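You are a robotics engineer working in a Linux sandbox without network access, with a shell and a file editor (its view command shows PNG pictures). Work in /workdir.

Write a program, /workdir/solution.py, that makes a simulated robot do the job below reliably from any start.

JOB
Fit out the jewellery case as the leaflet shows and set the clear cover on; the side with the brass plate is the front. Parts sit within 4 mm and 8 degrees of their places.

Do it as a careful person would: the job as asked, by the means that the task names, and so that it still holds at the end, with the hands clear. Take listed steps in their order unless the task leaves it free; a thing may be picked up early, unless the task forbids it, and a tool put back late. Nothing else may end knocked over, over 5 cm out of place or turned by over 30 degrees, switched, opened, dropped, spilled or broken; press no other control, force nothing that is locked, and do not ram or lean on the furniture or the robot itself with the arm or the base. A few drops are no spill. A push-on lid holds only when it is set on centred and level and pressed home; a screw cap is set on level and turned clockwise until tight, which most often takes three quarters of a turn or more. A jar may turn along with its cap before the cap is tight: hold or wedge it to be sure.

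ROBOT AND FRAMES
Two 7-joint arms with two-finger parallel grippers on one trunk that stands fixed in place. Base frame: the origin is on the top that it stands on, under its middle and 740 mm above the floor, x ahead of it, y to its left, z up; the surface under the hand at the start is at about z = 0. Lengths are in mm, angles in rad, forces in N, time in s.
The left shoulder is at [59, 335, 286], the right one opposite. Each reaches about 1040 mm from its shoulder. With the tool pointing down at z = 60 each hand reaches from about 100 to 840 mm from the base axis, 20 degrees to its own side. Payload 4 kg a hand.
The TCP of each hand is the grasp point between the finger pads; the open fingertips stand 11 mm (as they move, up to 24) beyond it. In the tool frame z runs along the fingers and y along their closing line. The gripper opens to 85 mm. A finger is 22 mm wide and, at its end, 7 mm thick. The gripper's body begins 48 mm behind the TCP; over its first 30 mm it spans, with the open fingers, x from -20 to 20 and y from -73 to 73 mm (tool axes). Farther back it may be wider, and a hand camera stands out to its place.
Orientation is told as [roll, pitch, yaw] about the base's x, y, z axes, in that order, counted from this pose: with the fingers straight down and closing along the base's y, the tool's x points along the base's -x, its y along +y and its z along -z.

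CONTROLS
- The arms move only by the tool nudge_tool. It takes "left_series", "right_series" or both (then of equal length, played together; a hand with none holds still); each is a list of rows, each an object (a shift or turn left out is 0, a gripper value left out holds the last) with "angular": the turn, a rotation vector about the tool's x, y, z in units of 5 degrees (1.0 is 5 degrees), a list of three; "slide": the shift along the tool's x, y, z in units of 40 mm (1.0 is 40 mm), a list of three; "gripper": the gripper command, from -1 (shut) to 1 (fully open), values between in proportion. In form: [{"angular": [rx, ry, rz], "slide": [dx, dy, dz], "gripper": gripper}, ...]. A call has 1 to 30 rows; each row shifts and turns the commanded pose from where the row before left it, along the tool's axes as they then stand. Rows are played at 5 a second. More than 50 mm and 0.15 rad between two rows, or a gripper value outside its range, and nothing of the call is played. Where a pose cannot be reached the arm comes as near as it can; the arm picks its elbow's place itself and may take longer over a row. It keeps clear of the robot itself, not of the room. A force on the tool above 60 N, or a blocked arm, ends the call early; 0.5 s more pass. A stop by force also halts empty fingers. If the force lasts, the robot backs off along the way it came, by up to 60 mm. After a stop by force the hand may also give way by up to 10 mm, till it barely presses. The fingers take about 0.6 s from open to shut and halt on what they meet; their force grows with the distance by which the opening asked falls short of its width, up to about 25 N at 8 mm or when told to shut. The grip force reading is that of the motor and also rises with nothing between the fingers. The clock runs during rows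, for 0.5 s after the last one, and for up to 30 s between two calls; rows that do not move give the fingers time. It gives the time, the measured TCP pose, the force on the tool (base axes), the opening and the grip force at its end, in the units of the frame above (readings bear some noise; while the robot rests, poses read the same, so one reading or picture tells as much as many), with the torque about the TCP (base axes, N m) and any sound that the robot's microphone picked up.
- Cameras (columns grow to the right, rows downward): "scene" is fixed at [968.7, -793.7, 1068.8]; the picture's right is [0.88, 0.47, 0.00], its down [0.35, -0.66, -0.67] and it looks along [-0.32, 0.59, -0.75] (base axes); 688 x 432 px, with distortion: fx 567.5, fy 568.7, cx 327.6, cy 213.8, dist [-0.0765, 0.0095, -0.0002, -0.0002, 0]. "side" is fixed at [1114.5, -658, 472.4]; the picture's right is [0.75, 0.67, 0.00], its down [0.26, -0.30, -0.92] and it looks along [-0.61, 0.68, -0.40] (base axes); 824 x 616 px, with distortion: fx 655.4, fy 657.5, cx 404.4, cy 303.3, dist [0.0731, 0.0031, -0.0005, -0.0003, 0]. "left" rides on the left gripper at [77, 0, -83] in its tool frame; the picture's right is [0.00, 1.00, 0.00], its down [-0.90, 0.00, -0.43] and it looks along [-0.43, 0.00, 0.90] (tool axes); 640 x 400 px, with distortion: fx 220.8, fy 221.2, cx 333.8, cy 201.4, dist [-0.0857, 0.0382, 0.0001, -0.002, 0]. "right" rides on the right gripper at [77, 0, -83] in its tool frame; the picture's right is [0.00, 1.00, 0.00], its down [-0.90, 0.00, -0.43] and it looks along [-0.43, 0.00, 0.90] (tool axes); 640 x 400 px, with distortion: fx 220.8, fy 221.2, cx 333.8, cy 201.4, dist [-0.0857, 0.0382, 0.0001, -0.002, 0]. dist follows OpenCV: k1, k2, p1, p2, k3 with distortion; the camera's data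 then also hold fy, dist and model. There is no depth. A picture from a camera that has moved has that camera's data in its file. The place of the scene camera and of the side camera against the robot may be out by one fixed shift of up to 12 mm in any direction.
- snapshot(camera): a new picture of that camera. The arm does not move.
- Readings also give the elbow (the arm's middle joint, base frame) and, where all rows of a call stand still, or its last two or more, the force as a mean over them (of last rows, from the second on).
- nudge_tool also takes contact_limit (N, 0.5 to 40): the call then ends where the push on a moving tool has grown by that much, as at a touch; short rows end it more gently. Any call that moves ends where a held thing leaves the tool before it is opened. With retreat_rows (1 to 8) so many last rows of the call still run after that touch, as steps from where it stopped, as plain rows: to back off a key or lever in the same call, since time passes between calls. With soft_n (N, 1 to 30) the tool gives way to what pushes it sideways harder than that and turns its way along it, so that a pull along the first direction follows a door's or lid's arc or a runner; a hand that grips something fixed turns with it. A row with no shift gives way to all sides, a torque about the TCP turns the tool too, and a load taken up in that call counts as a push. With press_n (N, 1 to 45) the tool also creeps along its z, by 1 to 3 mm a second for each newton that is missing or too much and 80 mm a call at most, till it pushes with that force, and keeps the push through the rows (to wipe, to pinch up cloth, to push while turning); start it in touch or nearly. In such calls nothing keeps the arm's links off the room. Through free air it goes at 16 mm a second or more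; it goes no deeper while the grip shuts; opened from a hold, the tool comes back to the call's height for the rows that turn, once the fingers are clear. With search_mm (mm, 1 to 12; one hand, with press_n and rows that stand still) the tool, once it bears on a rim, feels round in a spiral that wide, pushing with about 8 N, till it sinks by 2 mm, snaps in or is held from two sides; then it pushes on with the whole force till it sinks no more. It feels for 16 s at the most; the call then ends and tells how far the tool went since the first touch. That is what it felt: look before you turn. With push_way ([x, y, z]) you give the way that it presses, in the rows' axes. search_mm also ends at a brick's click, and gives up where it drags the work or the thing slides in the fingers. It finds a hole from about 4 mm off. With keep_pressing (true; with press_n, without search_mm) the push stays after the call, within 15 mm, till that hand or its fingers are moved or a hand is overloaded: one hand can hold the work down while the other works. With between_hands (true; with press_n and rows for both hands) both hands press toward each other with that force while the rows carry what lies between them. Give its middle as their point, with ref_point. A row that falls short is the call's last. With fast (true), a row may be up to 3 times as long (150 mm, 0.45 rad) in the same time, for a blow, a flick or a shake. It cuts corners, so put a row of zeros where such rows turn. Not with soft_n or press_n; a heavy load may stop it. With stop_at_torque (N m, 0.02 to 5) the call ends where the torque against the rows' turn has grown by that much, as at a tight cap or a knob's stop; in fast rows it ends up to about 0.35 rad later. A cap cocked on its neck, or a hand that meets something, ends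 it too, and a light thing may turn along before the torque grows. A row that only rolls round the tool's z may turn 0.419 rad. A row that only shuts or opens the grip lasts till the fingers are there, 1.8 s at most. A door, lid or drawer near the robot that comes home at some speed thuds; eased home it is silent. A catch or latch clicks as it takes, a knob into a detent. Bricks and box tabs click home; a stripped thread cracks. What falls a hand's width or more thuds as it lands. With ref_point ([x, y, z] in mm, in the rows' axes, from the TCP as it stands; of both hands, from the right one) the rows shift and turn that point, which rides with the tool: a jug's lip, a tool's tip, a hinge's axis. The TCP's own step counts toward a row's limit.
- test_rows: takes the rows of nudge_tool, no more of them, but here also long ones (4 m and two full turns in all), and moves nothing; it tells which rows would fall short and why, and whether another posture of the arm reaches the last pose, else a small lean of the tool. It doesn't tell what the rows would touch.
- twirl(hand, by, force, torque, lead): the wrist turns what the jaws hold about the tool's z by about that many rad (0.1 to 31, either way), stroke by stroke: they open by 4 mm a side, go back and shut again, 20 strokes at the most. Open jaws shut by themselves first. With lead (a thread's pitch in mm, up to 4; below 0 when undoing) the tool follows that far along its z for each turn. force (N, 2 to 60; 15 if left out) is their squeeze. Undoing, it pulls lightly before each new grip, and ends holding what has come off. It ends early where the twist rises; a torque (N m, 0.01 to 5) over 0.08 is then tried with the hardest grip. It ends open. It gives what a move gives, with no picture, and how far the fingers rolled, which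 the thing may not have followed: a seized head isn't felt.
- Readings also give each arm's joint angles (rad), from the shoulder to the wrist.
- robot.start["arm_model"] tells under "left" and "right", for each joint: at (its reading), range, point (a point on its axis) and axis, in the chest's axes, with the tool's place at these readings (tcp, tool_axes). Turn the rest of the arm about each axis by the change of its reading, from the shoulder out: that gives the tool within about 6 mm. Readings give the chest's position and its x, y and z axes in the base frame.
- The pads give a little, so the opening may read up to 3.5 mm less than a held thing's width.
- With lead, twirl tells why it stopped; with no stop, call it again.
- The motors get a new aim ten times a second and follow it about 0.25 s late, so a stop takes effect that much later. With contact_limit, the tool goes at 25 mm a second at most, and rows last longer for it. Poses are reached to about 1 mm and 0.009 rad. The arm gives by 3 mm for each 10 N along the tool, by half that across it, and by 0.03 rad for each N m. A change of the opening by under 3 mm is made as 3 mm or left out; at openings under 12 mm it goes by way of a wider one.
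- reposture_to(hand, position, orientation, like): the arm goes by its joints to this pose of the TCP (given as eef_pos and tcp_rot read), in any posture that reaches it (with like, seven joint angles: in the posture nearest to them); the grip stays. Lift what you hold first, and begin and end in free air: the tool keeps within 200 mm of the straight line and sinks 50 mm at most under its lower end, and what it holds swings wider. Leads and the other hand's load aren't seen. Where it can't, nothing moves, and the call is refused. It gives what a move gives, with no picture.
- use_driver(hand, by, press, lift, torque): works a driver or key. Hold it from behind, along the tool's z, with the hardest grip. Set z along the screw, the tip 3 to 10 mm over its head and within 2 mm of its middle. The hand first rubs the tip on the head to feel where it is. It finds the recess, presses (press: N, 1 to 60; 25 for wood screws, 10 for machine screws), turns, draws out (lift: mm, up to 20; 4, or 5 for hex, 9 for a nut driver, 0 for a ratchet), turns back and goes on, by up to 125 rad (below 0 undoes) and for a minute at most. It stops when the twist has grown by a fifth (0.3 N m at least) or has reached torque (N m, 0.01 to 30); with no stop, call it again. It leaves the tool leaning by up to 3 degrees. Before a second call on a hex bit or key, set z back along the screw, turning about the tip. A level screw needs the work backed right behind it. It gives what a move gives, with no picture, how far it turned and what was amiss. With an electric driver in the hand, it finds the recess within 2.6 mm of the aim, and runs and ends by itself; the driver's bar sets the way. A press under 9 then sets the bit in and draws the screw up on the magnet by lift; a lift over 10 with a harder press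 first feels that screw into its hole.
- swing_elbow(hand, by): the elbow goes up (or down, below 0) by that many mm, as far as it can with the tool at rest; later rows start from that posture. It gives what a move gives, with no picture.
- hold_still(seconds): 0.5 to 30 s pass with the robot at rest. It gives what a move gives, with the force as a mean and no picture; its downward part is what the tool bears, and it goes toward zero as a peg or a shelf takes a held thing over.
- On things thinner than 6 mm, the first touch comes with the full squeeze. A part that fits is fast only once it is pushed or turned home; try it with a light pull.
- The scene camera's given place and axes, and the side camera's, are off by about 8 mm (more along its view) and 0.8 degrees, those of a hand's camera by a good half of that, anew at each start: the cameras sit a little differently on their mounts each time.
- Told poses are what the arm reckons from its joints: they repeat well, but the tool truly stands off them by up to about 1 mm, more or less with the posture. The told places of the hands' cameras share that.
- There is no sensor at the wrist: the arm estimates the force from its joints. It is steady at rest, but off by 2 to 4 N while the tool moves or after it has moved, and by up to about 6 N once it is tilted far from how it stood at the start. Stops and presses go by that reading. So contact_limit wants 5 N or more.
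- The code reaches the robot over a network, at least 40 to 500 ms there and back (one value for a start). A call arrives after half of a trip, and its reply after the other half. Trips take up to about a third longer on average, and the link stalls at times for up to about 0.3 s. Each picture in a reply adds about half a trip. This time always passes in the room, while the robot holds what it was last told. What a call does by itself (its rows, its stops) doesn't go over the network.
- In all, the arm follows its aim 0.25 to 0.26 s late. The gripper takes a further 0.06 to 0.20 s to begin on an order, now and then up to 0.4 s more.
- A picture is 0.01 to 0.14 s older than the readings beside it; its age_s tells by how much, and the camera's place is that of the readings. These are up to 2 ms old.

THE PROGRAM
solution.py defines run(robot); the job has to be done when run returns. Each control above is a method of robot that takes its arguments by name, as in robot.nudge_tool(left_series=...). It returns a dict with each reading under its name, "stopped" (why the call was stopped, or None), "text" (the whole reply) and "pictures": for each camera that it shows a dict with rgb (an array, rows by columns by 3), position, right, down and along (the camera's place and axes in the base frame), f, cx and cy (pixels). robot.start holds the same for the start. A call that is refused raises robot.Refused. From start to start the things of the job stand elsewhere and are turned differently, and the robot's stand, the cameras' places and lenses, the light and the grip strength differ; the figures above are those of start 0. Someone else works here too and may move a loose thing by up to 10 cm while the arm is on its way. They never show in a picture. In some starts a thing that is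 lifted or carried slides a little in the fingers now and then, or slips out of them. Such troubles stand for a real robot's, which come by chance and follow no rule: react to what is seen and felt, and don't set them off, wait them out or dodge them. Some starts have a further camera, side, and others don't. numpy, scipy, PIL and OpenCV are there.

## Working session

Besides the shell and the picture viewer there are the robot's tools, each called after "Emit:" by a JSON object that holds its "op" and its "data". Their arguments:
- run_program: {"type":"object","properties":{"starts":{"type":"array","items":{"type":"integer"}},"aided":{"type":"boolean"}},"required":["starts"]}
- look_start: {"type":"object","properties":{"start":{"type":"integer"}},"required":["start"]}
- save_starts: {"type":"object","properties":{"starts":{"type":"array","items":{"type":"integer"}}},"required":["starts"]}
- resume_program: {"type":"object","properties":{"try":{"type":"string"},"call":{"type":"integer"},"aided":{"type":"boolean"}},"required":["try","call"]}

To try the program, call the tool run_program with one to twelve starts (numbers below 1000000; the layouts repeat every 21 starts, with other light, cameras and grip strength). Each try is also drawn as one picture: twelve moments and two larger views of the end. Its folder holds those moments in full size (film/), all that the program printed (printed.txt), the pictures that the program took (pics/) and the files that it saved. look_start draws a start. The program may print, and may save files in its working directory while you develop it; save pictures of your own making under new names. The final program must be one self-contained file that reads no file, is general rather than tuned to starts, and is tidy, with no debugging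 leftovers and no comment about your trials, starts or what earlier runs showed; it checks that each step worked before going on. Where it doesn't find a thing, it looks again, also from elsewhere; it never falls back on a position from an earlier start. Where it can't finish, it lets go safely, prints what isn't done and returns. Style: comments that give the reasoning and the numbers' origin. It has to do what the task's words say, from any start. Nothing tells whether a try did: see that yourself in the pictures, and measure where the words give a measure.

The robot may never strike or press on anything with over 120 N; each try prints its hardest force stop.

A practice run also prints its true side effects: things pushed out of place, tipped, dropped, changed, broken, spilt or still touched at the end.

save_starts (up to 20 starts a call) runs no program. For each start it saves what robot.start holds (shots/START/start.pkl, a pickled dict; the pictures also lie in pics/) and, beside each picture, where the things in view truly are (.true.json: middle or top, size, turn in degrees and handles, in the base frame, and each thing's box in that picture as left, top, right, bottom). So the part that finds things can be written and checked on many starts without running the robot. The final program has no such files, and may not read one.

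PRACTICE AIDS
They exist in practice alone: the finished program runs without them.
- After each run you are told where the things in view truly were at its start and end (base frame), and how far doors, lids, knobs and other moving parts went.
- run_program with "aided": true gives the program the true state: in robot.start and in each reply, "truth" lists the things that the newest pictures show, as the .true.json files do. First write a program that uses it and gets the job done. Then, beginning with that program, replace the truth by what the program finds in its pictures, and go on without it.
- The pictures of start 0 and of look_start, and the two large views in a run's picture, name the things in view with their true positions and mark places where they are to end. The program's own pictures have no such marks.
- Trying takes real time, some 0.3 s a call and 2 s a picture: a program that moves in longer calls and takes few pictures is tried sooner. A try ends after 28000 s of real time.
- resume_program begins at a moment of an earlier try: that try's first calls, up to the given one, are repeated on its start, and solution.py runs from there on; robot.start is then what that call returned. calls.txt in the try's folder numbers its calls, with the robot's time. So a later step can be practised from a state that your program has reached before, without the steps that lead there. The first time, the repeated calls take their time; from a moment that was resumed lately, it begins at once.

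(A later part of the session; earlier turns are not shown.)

Emit:
{"op": "run_program", "data": {"starts": [45,49,54,44,46,48,50,51,53,56,59,62], "aided": true}}

```text
start 45: the program ran to its end; ended at 486 s after 240 calls; force stops 0; side effects: none; picture: runs/016_start45/film.png
truly, at the start (base frame, mm): jewellery case middle [544.0, 178.0, 19.0], turned -84.0 degrees; long divider middle [445.0, 465.0, 18.0], turned 90.0 degrees; short divider middle [595.0, 380.0, 18.0], turned 180.0 degrees; short divider middle [595.0, 430.0, 18.0], turned 180.0 degrees; short divider middle [595.0, 480.0, 18.0], turned 180.0 degrees; ring roll middle [605.0, -183.0, 25.0], turned -82.0 degrees; ring roll middle [734.0, -128.0, 15.0], turned 72.0 degrees; ring roll middle [681.0, -48.0, 25.0], turned -97.0 degrees; ring roll middle [678.0, 24.0, 25.0], turned -75.0 degrees; watch pillow middle [630.0, 533.0, 25.0], turned -56.0 degrees; watch pillow middle [550.0, 550.0, 25.0], turned 90.0 degrees; ring cone middle [595.0, -85.0, 30.0], turned 180.0 degrees; case cover middle [482.0, -85.0, 47.0], turned 90.0 degrees; divider rack middle [550.0, 465.0, 8.0], turned 90.0 degrees; cover board middle [550.0, -85.0, 3.0], turned 90.0 degrees; case leaflet middle [284.0, 238.0, 133.0], turned 91.0 degrees
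truly, at the end (base frame, mm): jewellery case middle [544.0, 178.0, 19.0], turned -84.0 degrees; long divider middle [486.0, 312.0, 6.0], turned 14.0 degrees; short divider middle [585.0, 322.0, 8.0], turned -174.0 degrees; short divider middle [567.0, 301.0, 11.0], turned -174.0 degrees; short divider middle [594.0, 480.0, 18.0], turned 180.0 degrees; ring roll middle [632.0, -133.0, 21.0], turned -147.0 degrees; ring roll middle [734.0, -128.0, 15.0], turned 72.0 degrees; ring roll middle [681.0, -48.0, 25.0], turned -97.0 degrees; ring roll middle [541.0, 171.0, 27.0], turned 75.0 degrees; watch pillow middle [639.0, 457.0, 34.0], turned -90.0 degrees; watch pillow middle [549.0, 549.0, 25.0], turned 90.0 degrees; ring cone middle [593.0, -76.0, 30.0], turned -176.0 degrees; case cover middle [485.0, -76.0, 47.0], turned 90.0 degrees; cover board middle [550.0, -85.0, 3.0], turned 90.0 degrees; case leaflet middle [284.0, 238.0, 133.0], turned 91.0 degrees; blue jeans middle [369.0, 714.0, 40.0], its own corners (two of the hem, then the upper outer ends) [[500.0, 738.0, 45.0], [394.0, 814.0, 29.0], [290.0, 814.0, 6.0], [343.0, 716.0, 10.0]], the middle of its top edge [285.0, 729.0, 5.0], 22% lying open

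start 49: the program ran to its end; ended at 173 s after 74 calls; force stops 0; side effects: none; picture: runs/016_start49/film.png
truly, at the start (base frame, mm): jewellery case middle [583.0, 185.0, 19.0], turned -89.0 degrees; long divider middle [445.0, 465.0, 18.0], turned 90.0 degrees; short divider middle [595.0, 380.0, 18.0], turned 180.0 degrees; short divider middle [595.0, 430.0, 18.0], turned 180.0 degrees; short divider middle [595.0, 480.0, 18.0], turned 180.0 degrees; ring roll middle [606.0, -180.0, 25.0], turned 6.0 degrees; ring roll middle [743.0, -189.0, 15.0], turned -99.0 degrees; ring roll middle [593.0, 8.0, 25.0], turned 87.0 degrees; ring roll middle [675.0, -35.0, 25.0], turned 106.0 degrees; watch pillow middle [683.0, 562.0, 25.0], turned 100.0 degrees; watch pillow middle [550.0, 550.0, 25.0], turned 90.0 degrees; ring cone middle [595.0, -85.0, 30.0], turned 180.0 degrees; case cover middle [482.0, -85.0, 47.0], turned 90.0 degrees; divider rack middle [550.0, 465.0, 8.0], turned 90.0 degrees; cover board middle [550.0, -85.0, 3.0], turned 90.0 degrees; case leaflet middle [286.0, 221.0, 133.0], turned 90.0 degrees
truly, at the end (base frame, mm): jewellery case middle [583.0, 185.0, 19.0], turned -89.0 degrees; long divider middle [583.0, 185.0, 24.0], turned -89.0 degrees; short divider middle [596.0, 380.0, 18.0], turned 180.0 degrees; short divider middle [596.0, 430.0, 18.0], turned 180.0 degrees; short divider middle [596.0, 480.0, 18.0], turned 180.0 degrees; ring roll middle [606.0, -180.0, 25.0], turned 6.0 degrees; ring roll middle [743.0, -189.0, 15.0], turned -99.0 degrees; ring roll middle [593.0, 8.0, 25.0], turned 87.0 degrees; ring roll middle [675.0, -35.0, 25.0], turned 106.0 degrees; watch pillow middle [684.0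, 562.0, 25.0], turned 100.0 degrees; watch pillow middle [551.0, 550.0, 25.0], turned 90.0 degrees; ring cone middle [595.0, -85.0, 30.0], turned 180.0 degrees; case cover middle [482.0, -85.0, 47.0], turned 90.0 degrees; case leaflet middle [286.0, 221.0, 133.0], turned 90.0 degrees; divider rack middle [551.0, 465.0, 8.0], turned 90.0 degrees; cover board middle [550.0, -85.0, 3.0], turned 90.0 degrees
CRASH Trouble('the long divider does not sit in its place')

start 54: the program ran to its end; ended at 160 s after 75 calls; force stops 0; side effects: none; picture: runs/016_start54/film.png
truly, at the start (base frame, mm): jewellery case middle [533.0, 205.0, 19.0], turned 13.0 degrees; long divider middle [443.0, 456.0, 18.0], turned 90.0 degrees; short divider middle [593.0, 371.0, 18.0], turned 180.0 degrees; short divider middle [593.0, 421.0, 18.0], turned 180.0 degrees; short divider middle [593.0, 471.0, 18.0], turned 180.0 degrees; ring roll middle [660.0, -178.0, 25.0], turned 90.0 degrees; ring roll middle [660.0, -116.0, 25.0], turned 180.0 degrees; ring roll middle [599.0, 15.0, 25.0], turned 132.0 degrees; ring roll middle [742.0, 13.0, 15.0], turned -90.0 degrees; watch pillow middle [693.0, 548.0, 25.0], turned -156.0 degrees; watch pillow middle [561.0, 553.0, 25.0], turned -124.0 degrees; ring cone middle [595.0, -85.0, 30.0], turned 180.0 degrees; case cover middle [482.0, -85.0, 47.0], turned 90.0 degrees; divider rack middle [548.0, 456.0, 8.0], turned 90.0 degrees; purple t-shirt middle [375.0, -344.0, 40.0], its own corners (two of the hem, then the upper outer ends) [[379.0, -264.0, 6.0], [398.0, -339.0, 5.0], [277.0, -360.0, 5.0], [448.0, -284.0, 7.0]], the middle of its top edge [323.0, -434.0, 5.0], 17% lying open; returns basket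 middle [365.0, -335.0, 43.0], turned 180.0 degrees
truly, at the end (base frame, mm): jewellery case middle [533.0, 205.0, 19.0], turned 13.0 degrees; long divider middle [533.0, 205.0, 24.0], turned 13.0 degrees; short divider middle [592.0, 371.0, 18.0], turned 180.0 degrees; short divider middle [593.0, 421.0, 18.0], turned 180.0 degrees; short divider middle [593.0, 471.0, 18.0], turned 180.0 degrees; ring roll middle [660.0, -178.0, 25.0], turned 90.0 degrees; ring roll middle [660.0, -116.0, 25.0], turned 180.0 degrees; ring roll middle [599.0, 15.0, 25.0], turned 132.0 degrees; ring roll middle [742.0, 13.0, 15.0], turned -90.0 degrees; watch pillow middle [693.0, 548.0, 25.0], turned -157.0 degrees; watch pillow middle [561.0, 553.0, 25.0], turned -124.0 degrees; ring cone middle [595.0, -85.0, 30.0], turned 180.0 degrees; case cover middle [482.0, -85.0, 47.0], turned 90.0 degrees; cover board middle [550.0, -85.0, 3.0], turned 90.0 degrees; case leaflet middle [272.0, 217.0, 133.0], turned 91.0 degrees; purple t-shirt middle [375.0, -344.0, 40.0], its own corners (two of the hem, then the upper outer ends) [[379.0, -264.0, 6.0], [398.0, -339.0, 5.0], [277.0, -360.0, 5.0], [448.0, -284.0, 7.0]], the middle of its top edge [323.0, -434.0, 5.0], 17% lying open
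CRASH Trouble('the long divider does not sit in its place')

start 44: the program ran to its end; ended at 465 s after 231 calls; force stops 0; side effects: case roll2 on the floor; picture: runs/016_start44/film.png
truly, at the start (base frame, mm): jewellery case middle [530.0, 8.0, 19.0], turned -179.0 degrees; long divider middle [344.0, 251.0, 18.0], turned 89.0 degrees; short divider middle [492.0, 163.0, 18.0], turned 179.0 degrees; short divider middle [493.0, 213.0, 18.0], turned 179.0 degrees; short divider middle [494.0, 263.0, 18.0], turned 179.0 degrees; ring roll middle [515.0, -391.0, 25.0], turned -163.0 degrees; ring roll middle [607.0, -348.0, 23.0], turned -160.0 degrees; ring roll middle [560.0, -254.0, 25.0], turned 90.0 degrees; ring roll middle [541.0, -170.0, 25.0], turned -119.0 degrees; watch pillow middle [533.0, 319.0, 25.0], turned 38.0 degrees; watch pillow middle [451.0, 334.0, 25.0], turned 89.0 degrees; ring cone middle [495.0, -285.0, 30.0], turned 180.0 degrees; case cover middle [382.0, -285.0, 47.0], turned 90.0 degrees; divider rack middle [449.0, 249.0, 8.0], turned 89.0 degrees; cover board middle [450.0, -285.0, 3.0], turned 90.0 degrees; case leaflet middle [177.0, 18.0, 133.0], turned 92.0 degrees
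truly, at the end (base frame, mm): jewellery case middle [530.0, 8.0, 19.0], turned -179.0 degrees; long divider middle [344.0, 253.0, 18.0], turned 89.0 degrees; short divider middle [492.0, 163.0, 18.0], turned 179.0 degrees; short divider middle [542.0, 118.0, 11.0], turned 165.0 degrees; short divider middle [494.0, 243.0, 13.0], turned -178.0 degrees; ring roll middle [515.0, -391.0, 25.0], turned -163.0 degrees; ring roll middle [607.0, -348.0, 23.0], turned -160.0 degrees; ring roll middle [680.0, -187.0, -717.0], turned 149.0 degrees; ring roll middle [610.0, -167.0, 20.0], turned -142.0 degrees; watch pillow middle [536.0, 322.0, 25.0], turned 32.0 degrees; watch pillow middle [447.0, 430.0, 23.0], turned -73.0 degrees; ring cone middle [508.0, -249.0, 29.0], turned 180.0 degrees; case cover middle [416.0, -253.0, 51.0], turned 102.0 degrees; cover board middle [450.0, -285.0, 3.0], turned 90.0 degrees; purple t-shirt middle [275.0, -544.0, 40.0], its own corners (two of the hem, then the upper outer ends) [[279.0, -464.0, 6.0], [298.0, -539.0, 5.0], [177.0, -560.0, 5.0], [348.0, -483.0, 7.0]], the middle of its top edge [223.0, -634.0, 5.0], 17% lying open; returns basket middle [265.0, -535.0, 43.0], turned 180.0 degrees

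start 46: the program ran to its end; ended at 578 s after 302 calls; force stops 0; side effects: case roll3 on the floor; picture: runs/016_start46/film.png
truly, at the start (base frame, mm): jewellery case middle [474.0, -10.0, 19.0], turned -87.0 degrees; long divider middle [345.0, 265.0, 18.0], turned 90.0 degrees; short divider middle [495.0, 180.0, 18.0], turned 180.0 degrees; short divider middle [495.0, 230.0, 18.0], turned 180.0 degrees; short divider middle [495.0, 280.0, 18.0], turned 180.0 degrees; ring roll middle [589.0, -402.0, 25.0], turned 63.0 degrees; ring roll middle [606.0, -317.0, 24.0], turned 131.0 degrees; ring roll middle [560.0, -254.0, 25.0], turned 90.0 degrees; ring roll middle [586.0, -181.0, 25.0], turned -32.0 degrees; watch pillow middle [552.0, 331.0, 25.0], turned 138.0 degrees; watch pillow middle [450.0, 350.0, 25.0], turned 90.0 degrees; ring cone middle [495.0, -285.0, 30.0], turned 180.0 degrees; case cover middle [382.0, -285.0, 47.0], turned 90.0 degrees; divider rack middle [450.0, 265.0, 8.0], turned 90.0 degrees; cover board middle [450.0, -285.0, 3.0], turned 90.0 degrees; case leaflet middle [169.0, 0.0, 133.0], turned 89.0 degrees
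truly, at the end (base frame, mm): jewellery case middle [475.0, -10.0, 19.0], turned -87.0 degrees; long divider middle [476.0, -10.0, 24.0], turned 93.0 degrees; short divider middle [473.0, 41.0, 24.0], turned -177.0 degrees; short divider middle [478.0, -61.0, 24.0], turned -177.0 degrees; short divider middle [476.0, -9.0, 24.0], turned -177.0 degrees; ring roll middle [440.0, -37.0, 38.0], turned 21.0 degrees; ring roll middle [606.0, -317.0, 24.0], turned 131.0 degrees; ring roll middle [426.0, 13.0, 31.0], turned 93.0 degrees; ring roll middle [992.0, 44.0, -721.0], turned -32.0 degrees; watch pillow middle [551.0, 330.0, 25.0], turned 138.0 degrees; watch pillow middle [577.0, 188.0, 29.0], turned -171.0 degrees; ring cone middle [463.0, 26.0, 66.0], turned -95.0 degrees; case cover middle [498.0, -29.0, 74.0], turned 92.0 degrees; cover board middle [450.0, -285.0, 3.0], turned 90.0 degrees; blue jeans middle [269.0, 514.0, 40.0], its own corners (two of the hem, then the upper outer ends) [[400.0, 538.0, 45.0], [294.0, 614.0, 29.0], [190.0, 614.0, 6.0], [243.0, 516.0, 10.0]], the middle of its top edge [185.0, 529.0, 5.0], 22% lying open; orders basket middle [265.0, 515.0, 43.0], turned 180.0 degrees

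start 48: the program ran to its end; ended at 477 s after 247 calls; force stops 0; side effects: none; picture: runs/016_start48/film.png
truly, at the start (base frame, mm): jewellery case middle [510.0, -65.0, 19.0], turned 87.0 degrees; long divider middle [395.0, 215.0, 18.0], turned 90.0 degrees; short divider middle [545.0, 130.0, 18.0], turned 180.0 degrees; short divider middle [545.0, 180.0, 18.0], turned 180.0 degrees; short divider middle [545.0, 230.0, 18.0], turned 180.0 degrees; ring roll middle [562.0, -427.0, 25.0], turned 88.0 degrees; ring roll middle [610.0, -366.0, 25.0], turned 180.0 degrees; ring roll middle [646.0, -197.0, 22.0], turned -94.0 degrees; ring roll middle [539.0, -229.0, 25.0], turned 89.0 degrees; watch pillow middle [660.0, 350.0, 22.0], turned 83.0 degrees; watch pillow middle [575.0, 297.0, 25.0], turned -114.0 degrees; ring cone middle [545.0, -335.0, 30.0], turned 180.0 degrees; case cover middle [432.0, -335.0, 47.0], turned 90.0 degrees; divider rack middle [500.0, 215.0, 8.0], turned 90.0 degrees; cover board middle [500.0, -335.0, 3.0], turned 90.0 degrees; case leaflet middle [220.0, -39.0, 133.0], turned 89.0 degrees
truly, at the end (base frame, mm): jewellery case middle [510.0, -65.0, 19.0], turned 87.0 degrees; long divider middle [449.0, 75.0, 43.0], turned 88.0 degrees; short divider middle [545.0, 129.0, 18.0], turned 180.0 degrees; short divider middle [532.0, 93.0, 18.0], turned -180.0 degrees; short divider middle [542.0, 200.0, 18.0], turned 179.0 degrees; ring roll middle [557.0, -407.0, 29.0], turned -116.0 degrees; ring roll middle [610.0, -366.0, 25.0], turned -180.0 degrees; ring roll middle [646.0, -197.0, 22.0], turned -94.0 degrees; ring roll middle [569.0, -246.0, 21.0], turned -119.0 degrees; watch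 pillow middle [660.0, 350.0, 22.0], turned 83.0 degrees; watch pillow middle [568.0, 290.0, 29.0], turned 30.0 degrees; ring cone middle [549.0, -297.0, 30.0], turned 166.0 degrees; case cover middle [435.0, -301.0, 47.0], turned 89.0 degrees; cover board middle [500.0, -335.0, 3.0], turned 90.0 degrees; purple t-shirt middle [325.0, -594.0, 40.0], its own corners (two of the hem, then the upper outer ends) [[329.0, -514.0, 6.0], [348.0, -589.0, 5.0], [226.0, -610.0, 5.0], [398.0, -534.0, 7.0]], the middle of its top edge [273.0, -684.0, 5.0], 17% lying open; returns basket middle [315.0, -585.0, 43.0], turned 180.0 degrees

start 50: the program ran to its end; ended at 462 s after 215 calls; force stops 0; side effects: none; picture: runs/016_start50/film.png
truly, at the start (base frame, mm): jewellery case middle [529.0, -6.0, 19.0], turned 99.0 degrees; long divider middle [445.0, 265.0, 18.0], turned 90.0 degrees; short divider middle [595.0, 180.0, 18.0], turned 180.0 degrees; short divider middle [595.0, 230.0, 18.0], turned 180.0 degrees; short divider middle [595.0, 280.0, 18.0], turned 180.0 degrees; ring roll middle [623.0, -380.0, 25.0], turned 61.0 degrees; ring roll middle [683.0, -324.0, 25.0], turned 106.0 degrees; ring roll middle [658.0, -244.0, 25.0], turned 90.0 degrees; ring roll middle [657.0, -182.0, 25.0], turned -180.0 degrees; watch pillow middle [708.0, 337.0, 24.0], turned -70.0 degrees; watch pillow middle [561.0, 367.0, 25.0], turned 105.0 degrees; ring cone middle [593.0, -276.0, 30.0], turned -180.0 degrees; case cover middle [480.0, -277.0, 47.0], turned 90.0 degrees; cover board middle [548.0, -276.0, 3.0], turned 90.0 degrees; case leaflet middle [283.0, 23.0, 133.0], turned 89.0 degrees; divider rack middle [550.0, 265.0, 8.0], turned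 90.0 degrees
truly, at the end (base frame, mm): jewellery case middle [529.0, -6.0, 19.0], turned 99.0 degrees; long divider middle [445.0, 265.0, 18.0], turned 90.0 degrees; short divider middle [595.0, 180.0, 18.0], turned 180.0 degrees; short divider middle [561.0, 134.0, 11.0], turned -163.0 degrees; short divider middle [593.0, 262.0, 13.0], turned 180.0 degrees; ring roll middle [623.0, -380.0, 25.0], turned 61.0 degrees; ring roll middle [661.0, -115.0, 15.0], turned -137.0 degrees; ring roll middle [651.0, -271.0, 29.0], turned 75.0 degrees; ring roll middle [656.0, -182.0, 25.0], turned 176.0 degrees; watch pillow middle [708.0, 336.0, 24.0], turned -70.0 degrees; watch pillow middle [557.0, 328.0, 25.0], turned 104.0 degrees; ring cone middle [590.0, -247.0, 30.0], turned -165.0 degrees; case cover middle [483.0, -256.0, 47.0], turned 91.0 degrees; cover board middle [548.0, -276.0, 3.0], turned 90.0 degrees; purple t-shirt middle [375.0, -544.0, 40.0], its own corners (two of the hem, then the upper outer ends) [[379.0, -464.0, 6.0], [398.0, -539.0, 5.0], [277.0, -560.0, 5.0], [448.0, -484.0, 7.0]], the middle of its top edge [323.0, -634.0, 5.0], 17% lying open; returns basket middle [365.0, -535.0, 43.0], turned 180.0 degrees

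start 51: the program ran to its end; ended at 437 s after 232 calls; force stops 0; side effects: none; picture: runs/016_start51/film.png
truly, at the start (base frame, mm): jewellery case middle [560.0, 208.0, 19.0], turned 178.0 degrees; long divider middle [445.0, 465.0, 18.0], turned 90.0 degrees; short divider middle [595.0, 380.0, 18.0], turned -180.0 degrees; short divider middle [595.0, 430.0, 18.0], turned -180.0 degrees; short divider middle [595.0, 480.0, 18.0], turned -180.0 degrees; ring roll middle [652.0, -183.0, 25.0], turned -163.0 degrees; ring roll middle [660.0, -116.0, 25.0], turned 180.0 degrees; ring roll middle [695.0, 18.0, 25.0], turned -178.0 degrees; ring roll middle [603.0, 26.0, 25.0], turned -36.0 degrees; watch pillow middle [642.0, 570.0, 25.0], turned 142.0 degrees; watch pillow middle [520.0, 547.0, 25.0], turned -107.0 degrees; ring cone middle [595.0, -85.0, 30.0], turned 180.0 degrees; case cover middle [482.0, -85.0, 47.0], turned 90.0 degrees; cover board middle [550.0, -85.0, 3.0], turned 90.0 degrees; divider rack middle [550.0, 465.0, 8.0], turned 90.0 degrees; case leaflet middle [273.0, 216.0, 133.0], turned 93.0 degrees
truly, at the end (base frame, mm): jewellery case middle [560.0, 208.0, 19.0], turned 178.0 degrees; long divider middle [472.0, 419.0, 8.0], turned 82.0 degrees; short divider middle [592.0, 359.0, 13.0], turned 178.0 degrees; short divider middle [610.0, 309.0, 2.0], turned 172.0 degrees; short divider middle [595.0, 481.0, 18.0], turned -180.0 degrees; ring roll middle [652.0, -183.0, 25.0], turned -163.0 degrees; ring roll middle [660.0, -116.0, 25.0], turned 180.0 degrees; ring roll middle [578.0, 175.0, 35.0], turned 51.0 degrees; ring roll middle [609.0, 74.0, 19.0], turned -32.0 degrees; watch pillow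 middle [641.0, 527.0, 25.0], turned 95.0 degrees; watch pillow middle [520.0, 548.0, 25.0], turned -107.0 degrees; ring cone middle [598.0, -56.0, 30.0], turned -180.0 degrees; case cover middle [485.0, -67.0, 47.0], turned 94.0 degrees; cover board middle [550.0, -85.0, 3.0], turned 90.0 degrees; case leaflet middle [273.0, 216.0, 133.0], turned 93.0 degrees; blue jeans middle [369.0, 715.0, 40.0], its own corners (two of the hem, then the upper outer ends) [[500.0, 738.0, 45.0], [394.0, 814.0, 29.0], [290.0, 814.0, 6.0], [343.0, 716.0, 10.0]], the middle of its top edge [285.0, 729.0, 5.0], 22% lying open

start 53: the program ran to its end; ended at 154 s after 61 calls; force stops 0; side effects: none; picture: runs/016_start53/film.png
truly, at the start (base frame, mm): jewellery case middle [525.0, -9.0, 19.0], turned 90.0 degrees; long divider middle [345.0, 265.0, 18.0], turned 90.0 degrees; short divider middle [495.0, 180.0, 18.0], turned 180.0 degrees; short divider middle [495.0, 230.0, 18.0], turned 180.0 degrees; short divider middle [495.0, 280.0, 18.0], turned 180.0 degrees; ring roll middle [603.0, -420.0, 21.0], turned 93.0 degrees; ring roll middle [533.0, -367.0, 25.0], turned 44.0 degrees; ring roll middle [568.0, -243.0, 25.0], turned 91.0 degrees; ring roll middle [511.0, -182.0, 25.0], turned -30.0 degrees; watch pillow middle [510.0, 356.0, 25.0], turned -24.0 degrees; watch pillow middle [404.0, 341.0, 25.0], turned -76.0 degrees; ring cone middle [503.0, -274.0, 30.0], turned -179.0 degrees; case cover middle [390.0, -276.0, 47.0], turned 91.0 degrees; divider rack middle [450.0, 265.0, 8.0], turned 90.0 degrees; cover board middle [458.0, -275.0, 3.0], turned 91.0 degrees; case leaflet middle [168.0, -12.0, 133.0], turned 93.0 degrees
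truly, at the end (base frame, mm): jewellery case middle [525.0, -9.0, 19.0], turned 90.0 degrees; long divider middle [344.0, 265.0, 18.0], turned 90.0 degrees; short divider middle [494.0, 180.0, 18.0], turned -180.0 degrees; short divider middle [494.0, 230.0, 18.0], turned -180.0 degrees; short divider middle [494.0, 280.0, 18.0], turned -180.0 degrees; ring roll middle [603.0, -420.0, 21.0], turned 93.0 degrees; ring roll middle [533.0, -367.0, 25.0], turned 44.0 degrees; ring roll middle [568.0, -243.0, 25.0], turned 91.0 degrees; ring roll middle [511.0, -182.0, 25.0], turned -30.0 degrees; watch pillow middle [509.0, 356.0, 25.0], turned -24.0 degrees; watch pillow middle [403.0, 341.0, 25.0], turned -76.0 degrees; ring cone middle [503.0, -274.0, 30.0], turned -179.0 degrees; case cover middle [390.0, -276.0, 47.0], turned 91.0 degrees; divider rack middle [449.0, 265.0, 8.0], turned 90.0 degrees; blue jeans middle [269.0, 514.0, 40.0], its own corners (two of the hem, then the upper outer ends) [[400.0, 538.0, 45.0], [294.0, 614.0, 29.0], [190.0, 614.0, 6.0], [243.0, 516.0, 10.0]], the middle of its top edge [185.0, 529.0, 5.0], 22% lying open; orders basket middle [265.0, 515.0, 43.0], turned 180.0 degrees
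CRASH Trouble('the right arm was stopped in row 4 (right hand): the held thing left the tool')

start 56: the program ran to its end; ended at 395 s after 239 calls; force stops 0; side effects: none; picture: runs/016_start56/film.png
truly, at the start (base frame, mm): jewellery case middle [491.0, 3.0, 19.0], turned 94.0 degrees; long divider middle [345.0, 265.0, 18.0], turned 90.0 degrees; short divider middle [495.0, 180.0, 18.0], turned 180.0 degrees; short divider middle [495.0, 230.0, 18.0], turned 180.0 degrees; short divider middle [495.0, 280.0, 18.0], turned 180.0 degrees; ring roll middle [543.0, -375.0, 25.0], turned -90.0 degrees; ring roll middle [560.0, -316.0, 25.0], turned 180.0 degrees; ring roll middle [560.0, -254.0, 25.0], turned 90.0 degrees; ring roll middle [559.0, -156.0, 24.0], turned -127.0 degrees; watch pillow middle [584.0, 346.0, 25.0], turned -58.0 degrees; watch pillow middle [396.0, 334.0, 25.0], turned -137.0 degrees; ring cone middle [495.0, -285.0, 30.0], turned 180.0 degrees; case cover middle [382.0, -285.0, 47.0], turned 90.0 degrees; cover board middle [450.0, -285.0, 3.0], turned 90.0 degrees; divider rack middle [450.0, 265.0, 8.0], turned 90.0 degrees; case leaflet middle [172.0, -5.0, 133.0], turned 91.0 degrees
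truly, at the end (base frame, mm): jewellery case middle [491.0, 3.0, 19.0], turned 94.0 degrees; long divider middle [373.0, 214.0, 18.0], turned 91.0 degrees; short divider middle [495.0, 116.0, 24.0], turned -178.0 degrees; short divider middle [495.0, 230.0, 18.0], turned -180.0 degrees; short divider middle [493.0, 242.0, 18.0], turned -180.0 degrees; ring roll middle [564.0, -415.0, 21.0], turned 88.0 degrees; ring roll middle [560.0, -316.0, 25.0], turned 180.0 degrees; ring roll middle [434.0, -139.0, 24.0], turned -114.0 degrees; ring roll middle [559.0, -162.0, 25.0], turned -129.0 degrees; watch pillow middle [556.0, 302.0, 30.0], turned -105.0 degrees; watch pillow middle [395.0, 334.0, 25.0], turned -137.0 degrees; ring cone middle [508.0, -237.0, 30.0], turned -168.0 degrees; case cover middle [415.0, -225.0, 52.0], turned 92.0 degrees; cover board middle [450.0, -285.0, 3.0], turned 90.0 degrees; blue jeans middle [269.0, 514.0, 40.0], its own corners (two of the hem, then the upper outer ends) [[400.0, 538.0, 45.0], [294.0, 614.0, 29.0], [190.0, 614.0, 6.0], [243.0, 516.0, 10.0]], the middle of its top edge [185.0, 529.0, 5.0], 22% lying open; orders basket middle [265.0, 515.0, 43.0], turned 180.0 degrees

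start 59: the program ran to its end; ended at 146 s after 60 calls; force stops 0; side effects: none; picture: runs/016_start59/film.png
truly, at the start (base frame, mm): jewellery case middle [549.0, 205.0, 19.0], turned 92.0 degrees; long divider middle [445.0, 465.0, 18.0], turned 90.0 degrees; short divider middle [595.0, 380.0, 18.0], turned 180.0 degrees; short divider middle [595.0, 430.0, 18.0], turned 180.0 degrees; short divider middle [595.0, 480.0, 18.0], turned 180.0 degrees; ring roll middle [705.0, -176.0, 24.0], turned 38.0 degrees; ring roll middle [600.0, -175.0, 25.0], turned 32.0 degrees; ring roll middle [660.0, -54.0, 25.0], turned 90.0 degrees; ring roll middle [650.0, 53.0, 22.0], turned -160.0 degrees; watch pillow middle [677.0, 562.0, 25.0], turned 28.0 degrees; watch pillow middle [504.0, 559.0, 25.0], turned 74.0 degrees; ring cone middle [595.0, -85.0, 30.0], turned 180.0 degrees; case cover middle [482.0, -85.0, 47.0], turned 90.0 degrees; cover board middle [550.0, -85.0, 3.0], turned 90.0 degrees; divider rack middle [550.0, 465.0, 8.0], turned 90.0 degrees; case leaflet middle [279.0, 213.0, 133.0], turned 89.0 degrees
truly, at the end (base frame, mm): jewellery case middle [549.0, 205.0, 19.0], turned 92.0 degrees; long divider middle [518.0, 270.0, 33.0], turned -30.0 degrees; short divider middle [595.0, 380.0, 18.0], turned -180.0 degrees; short divider middle [595.0, 430.0, 18.0], turned -180.0 degrees; short divider middle [595.0, 480.0, 18.0], turned -180.0 degrees; ring roll middle [705.0, -176.0, 24.0], turned 38.0 degrees; ring roll middle [600.0, -175.0, 25.0], turned 32.0 degrees; ring roll middle [660.0, -54.0, 25.0], turned 90.0 degrees; ring roll middle [650.0, 53.0, 22.0], turned -160.0 degrees; watch pillow middle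 [677.0, 562.0, 25.0], turned 28.0 degrees; watch pillow middle [504.0, 559.0, 25.0], turned 74.0 degrees; ring cone middle [595.0, -85.0, 30.0], turned 180.0 degrees; case cover middle [482.0, -85.0, 47.0], turned 90.0 degrees; case leaflet middle [279.0, 213.0, 133.0], turned 89.0 degrees; divider rack middle [550.0, 465.0, 8.0], turned 90.0 degrees; cover board middle [550.0, -85.0, 3.0], turned 90.0 degrees
CRASH Trouble('the left arm was stopped in row 24 (left hand): the held thing left the tool')

start 62: the program ran to its end; ended at 435 s after 237 calls; force stops 0; side effects: none; picture: runs/016_start62/film.png
truly, at the start (base frame, mm): jewellery case middle [513.0, -9.0, 19.0], turned 95.0 degrees; long divider middle [345.0, 265.0, 18.0], turned 90.0 degrees; short divider middle [495.0, 180.0, 18.0], turned -180.0 degrees; short divider middle [495.0, 230.0, 18.0], turned -180.0 degrees; short divider middle [495.0, 280.0, 18.0], turned -180.0 degrees; ring roll middle [595.0, -344.0, 25.0], turned 93.0 degrees; ring roll middle [506.0, -371.0, 25.0], turned -122.0 degrees; ring roll middle [599.0, -233.0, 25.0], turned -111.0 degrees; ring roll middle [530.0, -184.0, 25.0], turned -72.0 degrees; watch pillow middle [613.0, 392.0, 22.0], turned -171.0 degrees; watch pillow middle [468.0, 332.0, 25.0], turned -98.0 degrees; ring cone middle [505.0, -277.0, 30.0], turned 179.0 degrees; case cover middle [392.0, -275.0, 47.0], turned 89.0 degrees; divider rack middle [450.0, 265.0, 8.0], turned 90.0 degrees; cover board middle [460.0, -276.0, 3.0], turned 89.0 degrees; case leaflet middle [177.0, -2.0, 133.0], turned 90.0 degrees
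truly, at the end (base frame, mm): jewellery case middle [513.0, -9.0, 19.0], turned 95.0 degrees; long divider middle [388.0, 216.0, 8.0], turned 91.0 degrees; short divider middle [495.0, 180.0, 18.0], turned 180.0 degrees; short divider middle [503.0, 123.0, 2.0], turned -177.0 degrees; short divider middle [483.0, 207.0, 8.0], turned -180.0 degrees; ring roll middle [639.0, -200.0, 19.0], turned -26.0 degrees; ring roll middle [506.0, -371.0, 25.0], turned -122.0 degrees; ring roll middle [602.0, -238.0, 25.0], turned -117.0 degrees; ring roll middle [533.0, -174.0, 25.0], turned -79.0 degrees; watch pillow middle [614.0, 392.0, 22.0], turned -171.0 degrees; watch pillow middle [471.0, 206.0, 34.0], turned 91.0 degrees; ring cone middle [514.0, -258.0, 30.0], turned 178.0 degrees; case cover middle [413.0, -241.0, 50.0], turned 89.0 degrees; cover board middle [460.0, -276.0, 3.0], turned 89.0 degrees; case leaflet middle [177.0, -2.0, 133.0], turned 90.0 degrees; blue jeans middle [269.0, 515.0, 40.0], its own corners (two of the hem, then the upper outer ends) [[400.0, 538.0, 45.0], [294.0, 614.0, 29.0], [190.0, 614.0, 6.0], [243.0, 516.0, 10.0]], the middle of its top edge [185.0, 529.0, 5.0], 22% lying open
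```

```bash
cd /workdir; for s in 45 44 46 48 50 51 56 62 49 54 53 59; do echo "## $s"; grep -E "DROPPED|LOST|TROUBLE|left the|elbow|not there" runs/016_start$s/log.txt | sed -E "s/\{'name.*'centre': (\[[^]]*\]).*'yaw': ([^,]*), 'tilt': ([0-9]*).*/\1 yaw \2 tilt \3/" | cut -c1-170; done; for s in 49 54; do grep -E " case | check" runs/016_start$s/log.txt | tail -2; done
```

```text
## 45
41 237s DROPPED start ring roll [ 735.8 -126.4   13.1] [734.0, -128.0, 15.0] yaw 72.0 tilt 90
63 307s DROPPED mid long divider [464.3 333.3  78.3] [486.0, 314.0, 6.0] yaw 14.0 tilt 95
84 354s DROPPED near short divider [590.  359.7  78.2] [585.0, 327.0, 9.0] yaw -175.0 tilt 107
105 397s DROPPED mid short divider [573.6 325.2  77.9] [585.0, 323.0, 8.0] yaw -174.0 tilt 106
127 446s DROPPED near ring roll [ 586.5 -118.7   85. ] [632.0, -133.0, 21.0] yaw -147.0 tilt 90
130 454s elbow 21.50 78.27 <703.8 -32.0 93.6|180.0 -0.1 -57.0> [ 0.6  1.3  0.8  0.4 -0.8  1.6 -1.2] [0.35 1.48 -1.44]
150 501s DROPPED near watch pillow [618.6 483.   83.6] [639.0, 457.0, 34.0] yaw -90.0 tilt 48
172 554s DROPPED near ring cone [592.  -75.6  88.8] [593.0, -76.0, 30.0] yaw -176.0 tilt 0
194 608s DROPPED mid ring roll [594.8  99.8  83.1] [541.0, 171.0, 27.0] yaw 75.0 tilt 90
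234 716s DROPPED near cover [483.8 -76.9 107.9] [485.0, -76.0, 47.0] yaw 90.0 tilt 0
## 44
30 89s elbow 66.96 212.03 <523.8 8.3 129.7|180.0 0.1 146.8> [ 0.2  1.  -1.   1.2  0.8  1.3  1.4] [0.78 1.10 1.93]
34 107s elbow 80.87 214.56 <529.4 8.5 127.0|179.7 0.1 -144.7> [ 0.1  1.  -1.1  1.3  0.9  1.3  1.3] [0.79 1.09 -1.92]
47 224s DROPPED start ring roll [ 608.4 -347.8   24.3] [607.0, -348.0, 23.0] yaw -160.0 tilt 13
65 267s STOP stopped in row 4 (right hand): the held thing left the tool <398.3 276.6 101.9|-180.0 0.2 89.0> 0.00 [-0.7  1.7  0.5]
65 267s TROUBLE the right arm was stopped in row 4 (right hand): the held thing left the tool
80 300s STOP stopped in row 5 (left hand): the held thing left the tool <474.9 255.1 102.5|180.0 -0.1 -4.7> 0.00 [-1.7  1.1  0.9]
80 300s TROUBLE the left arm was stopped in row 5 (left hand): the held thing left the tool
98 340s DROPPED mid short divider [514.3 112.3  78.9] [542.0, 118.0, 11.0] yaw 165.0 tilt 96
121 390s DROPPED near ring roll [ 559.3 -214.6   84.9] [540.0, -169.0, 25.0] yaw -121.0 tilt 0
143 439s DROPPED near watch pillow [468.4 289.8  83.8] [536.0, 322.0, 25.0] yaw 32.0 tilt 0
165 484s DROPPED near ring cone [ 504.8 -248.9   89.9] [507.0, -248.0, 30.0] yaw -180.0 tilt 0
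186 531s DROPPED mid ring roll [546.5 -74.1  84.6] [610.0, -167.0, 20.0] yaw -142.0 tilt 84
225 619s DROPPED near cover [ 403.9 -241.5  107.5] [416.0, -253.0, 51.0] yaw 102.0 tilt 3
## 46
28 88s elbow 94.53 241.24 <469.4 -6.0 129.6|-179.9 0.0 148.7> [ 0.1  1.  -1.2  1.5  0.9  1.3  1.2] [0.89 0.99 1.92]
42 238s DROPPED start ring roll [ 605.8 -315.2   24.1] [606.0, -317.0, 24.0] yaw 131.0 tilt 14
192 629s DROPPED case ring roll [463.5 -44.   83.4] [433.0, -37.0, 41.0] yaw 36.0 tilt 77
214 699s DROPPED case ring cone [456.2  23.2  89. ] [463.0, 26.0, 66.0] yaw -95.0 tilt 14
235 741s DROPPED case watch pillow [514.9 118.8  82.5] [577.0, 188.0, 29.0] yaw -171.0 tilt 90
257 783s DROPPED near ring roll [ 577.7 -173.3   84.3] [606.0, -317.0, 24.0] yaw 131.0 tilt 14
296 865s DROPPED case cover [484.9 -22.2 107.8] [498.0, -29.0, 74.0] yaw 92.0 tilt 16
## 48
41 240s DROPPED start ring roll [ 647.  -196.8   22.4] [646.0, -197.0, 22.0] yaw -94.0 tilt 11
50 266s DROPPED start watch pillow [660.3 349.7  21.8] [660.0, 350.0, 22.0] yaw 83.0 tilt 12
73 324s DROPPED mid long divider [435.6 115.6  79.3] [449.0, 75.0, 43.0] yaw 88.0 tilt 14
94 367s DROPPED near short divider [541.1 199.8  78.4] [542.0, 201.0, 18.0] yaw 179.0 tilt 0
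115 405s DROPPED mid short divider [532.9  93.9  78.2] [532.0, 93.0, 18.0] yaw -180.0 tilt 0
137 450s DROPPED near ring roll [ 560.5 -368.1   84.3] [554.0, -375.0, 30.0] yaw 94.0 tilt 17
159 496s DROPPED near watch pillow [565.9 259.8  82.8] [568.0, 290.0, 29.0] yaw 30.0 tilt 90
181 546s DROPPED near ring cone [ 545.9 -308.9   89.4] [545.0, -298.0, 30.0] yaw 164.0 tilt 0
202 591s DROPPED mid ring roll [ 547.8 -165.3   83.8] [569.0, -245.0, 21.0] yaw -119.0 tilt 90
241 675s DROPPED near cover [ 443.6 -297.8  106.7] [435.0, -301.0, 47.0] yaw 89.0 tilt 0
## 50
28 95s elbow 56.81 207.87 <542.3 -4.5 130.2|179.9 0.2 144.4> [ 0.2  1.  -0.9  1.2  0.8  1.3  1.4] [0.77 1.11 1.92]
41 242s DROPPED start watch pillow [708.8 337.5  22.6] [708.0, 337.0, 24.0] yaw -70.0 tilt 9
62 304s DROPPED near short divider [593.7 271.3  78.5] [593.0, 262.0, 13.0] yaw 180.0 tilt 64
83 357s DROPPED mid short divider [565.1 119.9  77.9] [561.0, 134.0, 11.0] yaw -163.0 tilt 99
105 410s DROPPED near ring roll [ 646.9 -216.    84.7] [656.0, -182.0, 25.0] yaw 176.0 tilt 0
127 463s DROPPED near watch pillow [556.9 329.2  82.9] [557.0, 328.0, 25.0] yaw 104.0 tilt 0
149 515s DROPPED near ring cone [ 589.7 -246.7   89.7] [590.0, -247.0, 30.0] yaw -165.0 tilt 0
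170 565s DROPPED mid ring roll [ 622.7 -142.7   84.3] [661.0, -115.0, 15.0] yaw -137.0 tilt 90
209 660s DROPPED near cover [ 483.1 -255.1  106.9] [483.0, -256.0, 47.0] yaw 91.0 tilt 0
## 51
32 95s not there <4.1 0.3 -2.9|0.1 -0.2 -0.3> [-0.2  0.2  0.5  1.6 -0.1  1.4  0.7] [1.35 1.37 0.55]
58 246s DROPPED near long divider [461.4 423.6  78.4] [472.0, 418.0, 8.0] yaw 82.0 tilt 90
79 289s DROPPED near short divider [593.6 360.1  78.8] [593.0, 359.0, 18.0] yaw 169.0 tilt 0
100 330s DROPPED mid short divider [581.4 316.2  79.1] [610.0, 309.0, 2.0] yaw 172.0 tilt 90
121 369s DROPPED near ring roll [603.   35.8  85.3] [609.0, 74.0, 19.0] yaw -32.0 tilt 0
142 415s DROPPED near watch pillow [641.6 532.   84.1] [641.0, 527.0, 25.0] yaw 95.0 tilt 0
164 462s DROPPED near ring cone [599.4 -54.8  89.9] [598.0, -56.0, 30.0] yaw -180.0 tilt 0
186 509s DROPPED mid ring roll [635.6 152.8  83.9] [578.0, 175.0, 35.0] yaw 51.0 tilt 90
226 608s DROPPED near cover [486.3 -75.8 108.3] [485.0, -67.0, 47.0] yaw 94.0 tilt 0
## 56
28 75s elbow 66.20 227.16 <494.0 4.7 130.3|-180.0 -0.2 148.0> [ 0.2  1.  -1.   1.4  0.8  1.2  1.4] [0.84 1.04 1.92]
32 87s elbow 68.79 230.88 <490.9 0.8 129.6|179.9 0.2 -147.4> [ 0.2  1.  -1.   1.4  0.8  1.2  1.3] [0.85 1.03 -1.91]
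43 237s DROPPED start ring roll [ 558.4 -157.    23.3] [559.0, -156.0, 24.0] yaw -127.0 tilt 14
65 296s DROPPED near long divider [363.1 230.6  79. ] [373.0, 214.0, 18.0] yaw 91.0 tilt 0
86 334s DROPPED near short divider [493.8 241.5  78.3] [493.0, 242.0, 18.0] yaw -180.0 tilt 0
107 370s DROPPED mid short divider [494.8 123.5  78.2] [495.0, 116.0, 24.0] yaw -178.0 tilt 0
129 410s DROPPED near ring roll [ 540.6 -338.    84. ] [560.0, -316.0, 25.0] yaw 180.0 tilt 0
151 454s DROPPED near watch pillow [568.5 300.6  82.9] [556.0, 302.0, 30.0] yaw -105.0 tilt 16
173 495s DROPPED near ring cone [ 497.  -259.7   89.5] [503.0, -237.0, 30.0] yaw -168.0 tilt 0
194 534s DROPPED mid ring roll [ 550.5 -133.2   84. ] [559.0, -162.0, 25.0] yaw -129.0 tilt 0
233 608s DROPPED near cover [ 392.5 -258.7  107.2] [415.0, -225.0, 52.0] yaw 92.0 tilt 3
## 62
40 225s DROPPED start watch pillow [612.4 392.4  22.3] [613.0, 392.0, 22.0] yaw -171.0 tilt 12
63 300s DROPPED near long divider [365.7 231.3  77.3] [388.0, 216.0, 8.0] yaw 91.0 tilt 90
84 351s DROPPED near short divider [497.6 239.9  78.5] [495.0, 230.0, 18.0] yaw 180.0 tilt 0
105 391s DROPPED mid short divider [502.2 123.6  76.2] [503.0, 123.0, 2.0] yaw -177.0 tilt 90
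127 437s DROPPED near ring roll [ 530.7 -174.1   84. ] [533.0, -174.0, 25.0] yaw -79.0 tilt 0
149 486s DROPPED near watch pillow [470.4 261.7  83. ] [471.0, 206.0, 34.0] yaw 91.0 tilt 104
171 532s DROPPED near ring cone [ 504.2 -267.    88.5] [512.0, -257.0, 30.0] yaw -179.0 tilt 0
192 574s DROPPED mid ring roll [ 576.1 -167.5   84.2] [533.0, -174.0, 25.0] yaw -79.0 tilt 0
231 664s DROPPED near cover [ 403.7 -247.5  107.3] [413.0, -241.0, 50.0] yaw 89.0 tilt 2
## 49
41 209s DROPPED start ring roll [ 743.1 -189.4   15. ] [743.0, -189.0, 15.0] yaw -99.0 tilt 90
60 262s elbow 63.26 229.29 <584.1 159.7 101.6|179.7 -0.1 -89.1> [-0.2  1.  -0.9  1.4  0.8  1.2  0.7] [0.80 0.98 -1.24]
## 54
44 207s DROPPED start ring roll [741.5  13.2  12.8] [742.0, 13.0, 15.0] yaw -90.0 tilt 90
## 53
28 78s elbow 76.05 211.47 <536.3 -11.5 130.0|-179.5 0.0 144.0> [ 0.1  1.  -1.1  1.2  0.9  1.3  1.4] [0.78 1.11 1.92]
32 91s elbow 56.97 208.74 <527.1 -9.2 130.9|179.9 -0.1 -146.3> [ 0.2  1.  -0.9  1.2  0.8  1.3  1.4] [0.77 1.11 -1.92]
43 247s DROPPED start ring roll [ 603.9 -420.1   20.4] [603.0, -420.0, 21.0] yaw 93.0 tilt 9
61 292s STOP stopped in row 4 (right hand): the held thing left the tool <384.8 290.9 103.4|180.0 -0.1 90.1> 0.00 [ 0.9 -0.4  0.6]
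<run_path>.Trouble: the right arm was stopped in row 4 (right hand): the held thing left the tool
## 59
41 215s DROPPED start ring roll [ 705.8 -177.3   23. ] [705.0, -176.0, 24.0] yaw 38.0 tilt 14
60 275s STOP stopped in row 24 (left hand): the held thing left the tool <545.2 221.3 101.2|-179.7 -0.0 -63.8> 0.00 [-0.9 -1.4 -1.3]
<run_path>.Trouble: the left arm was stopped in row 24 (left hand): the held thing left the tool
74 291s   case 0.45 <-0.1 0.1 -0.0|-0.0 0.1 -0.1> ERR(-0 -1 -0|-0 tilt 0/0)
  File "solution.py", line 1189, in check
75 275s   case 0.51 <-0.5 -0.1 0.2|-0.2 0.1 0.0> ERR(0 1 1|0 tilt 0/0)
  File "solution.py", line 1189, in check
```

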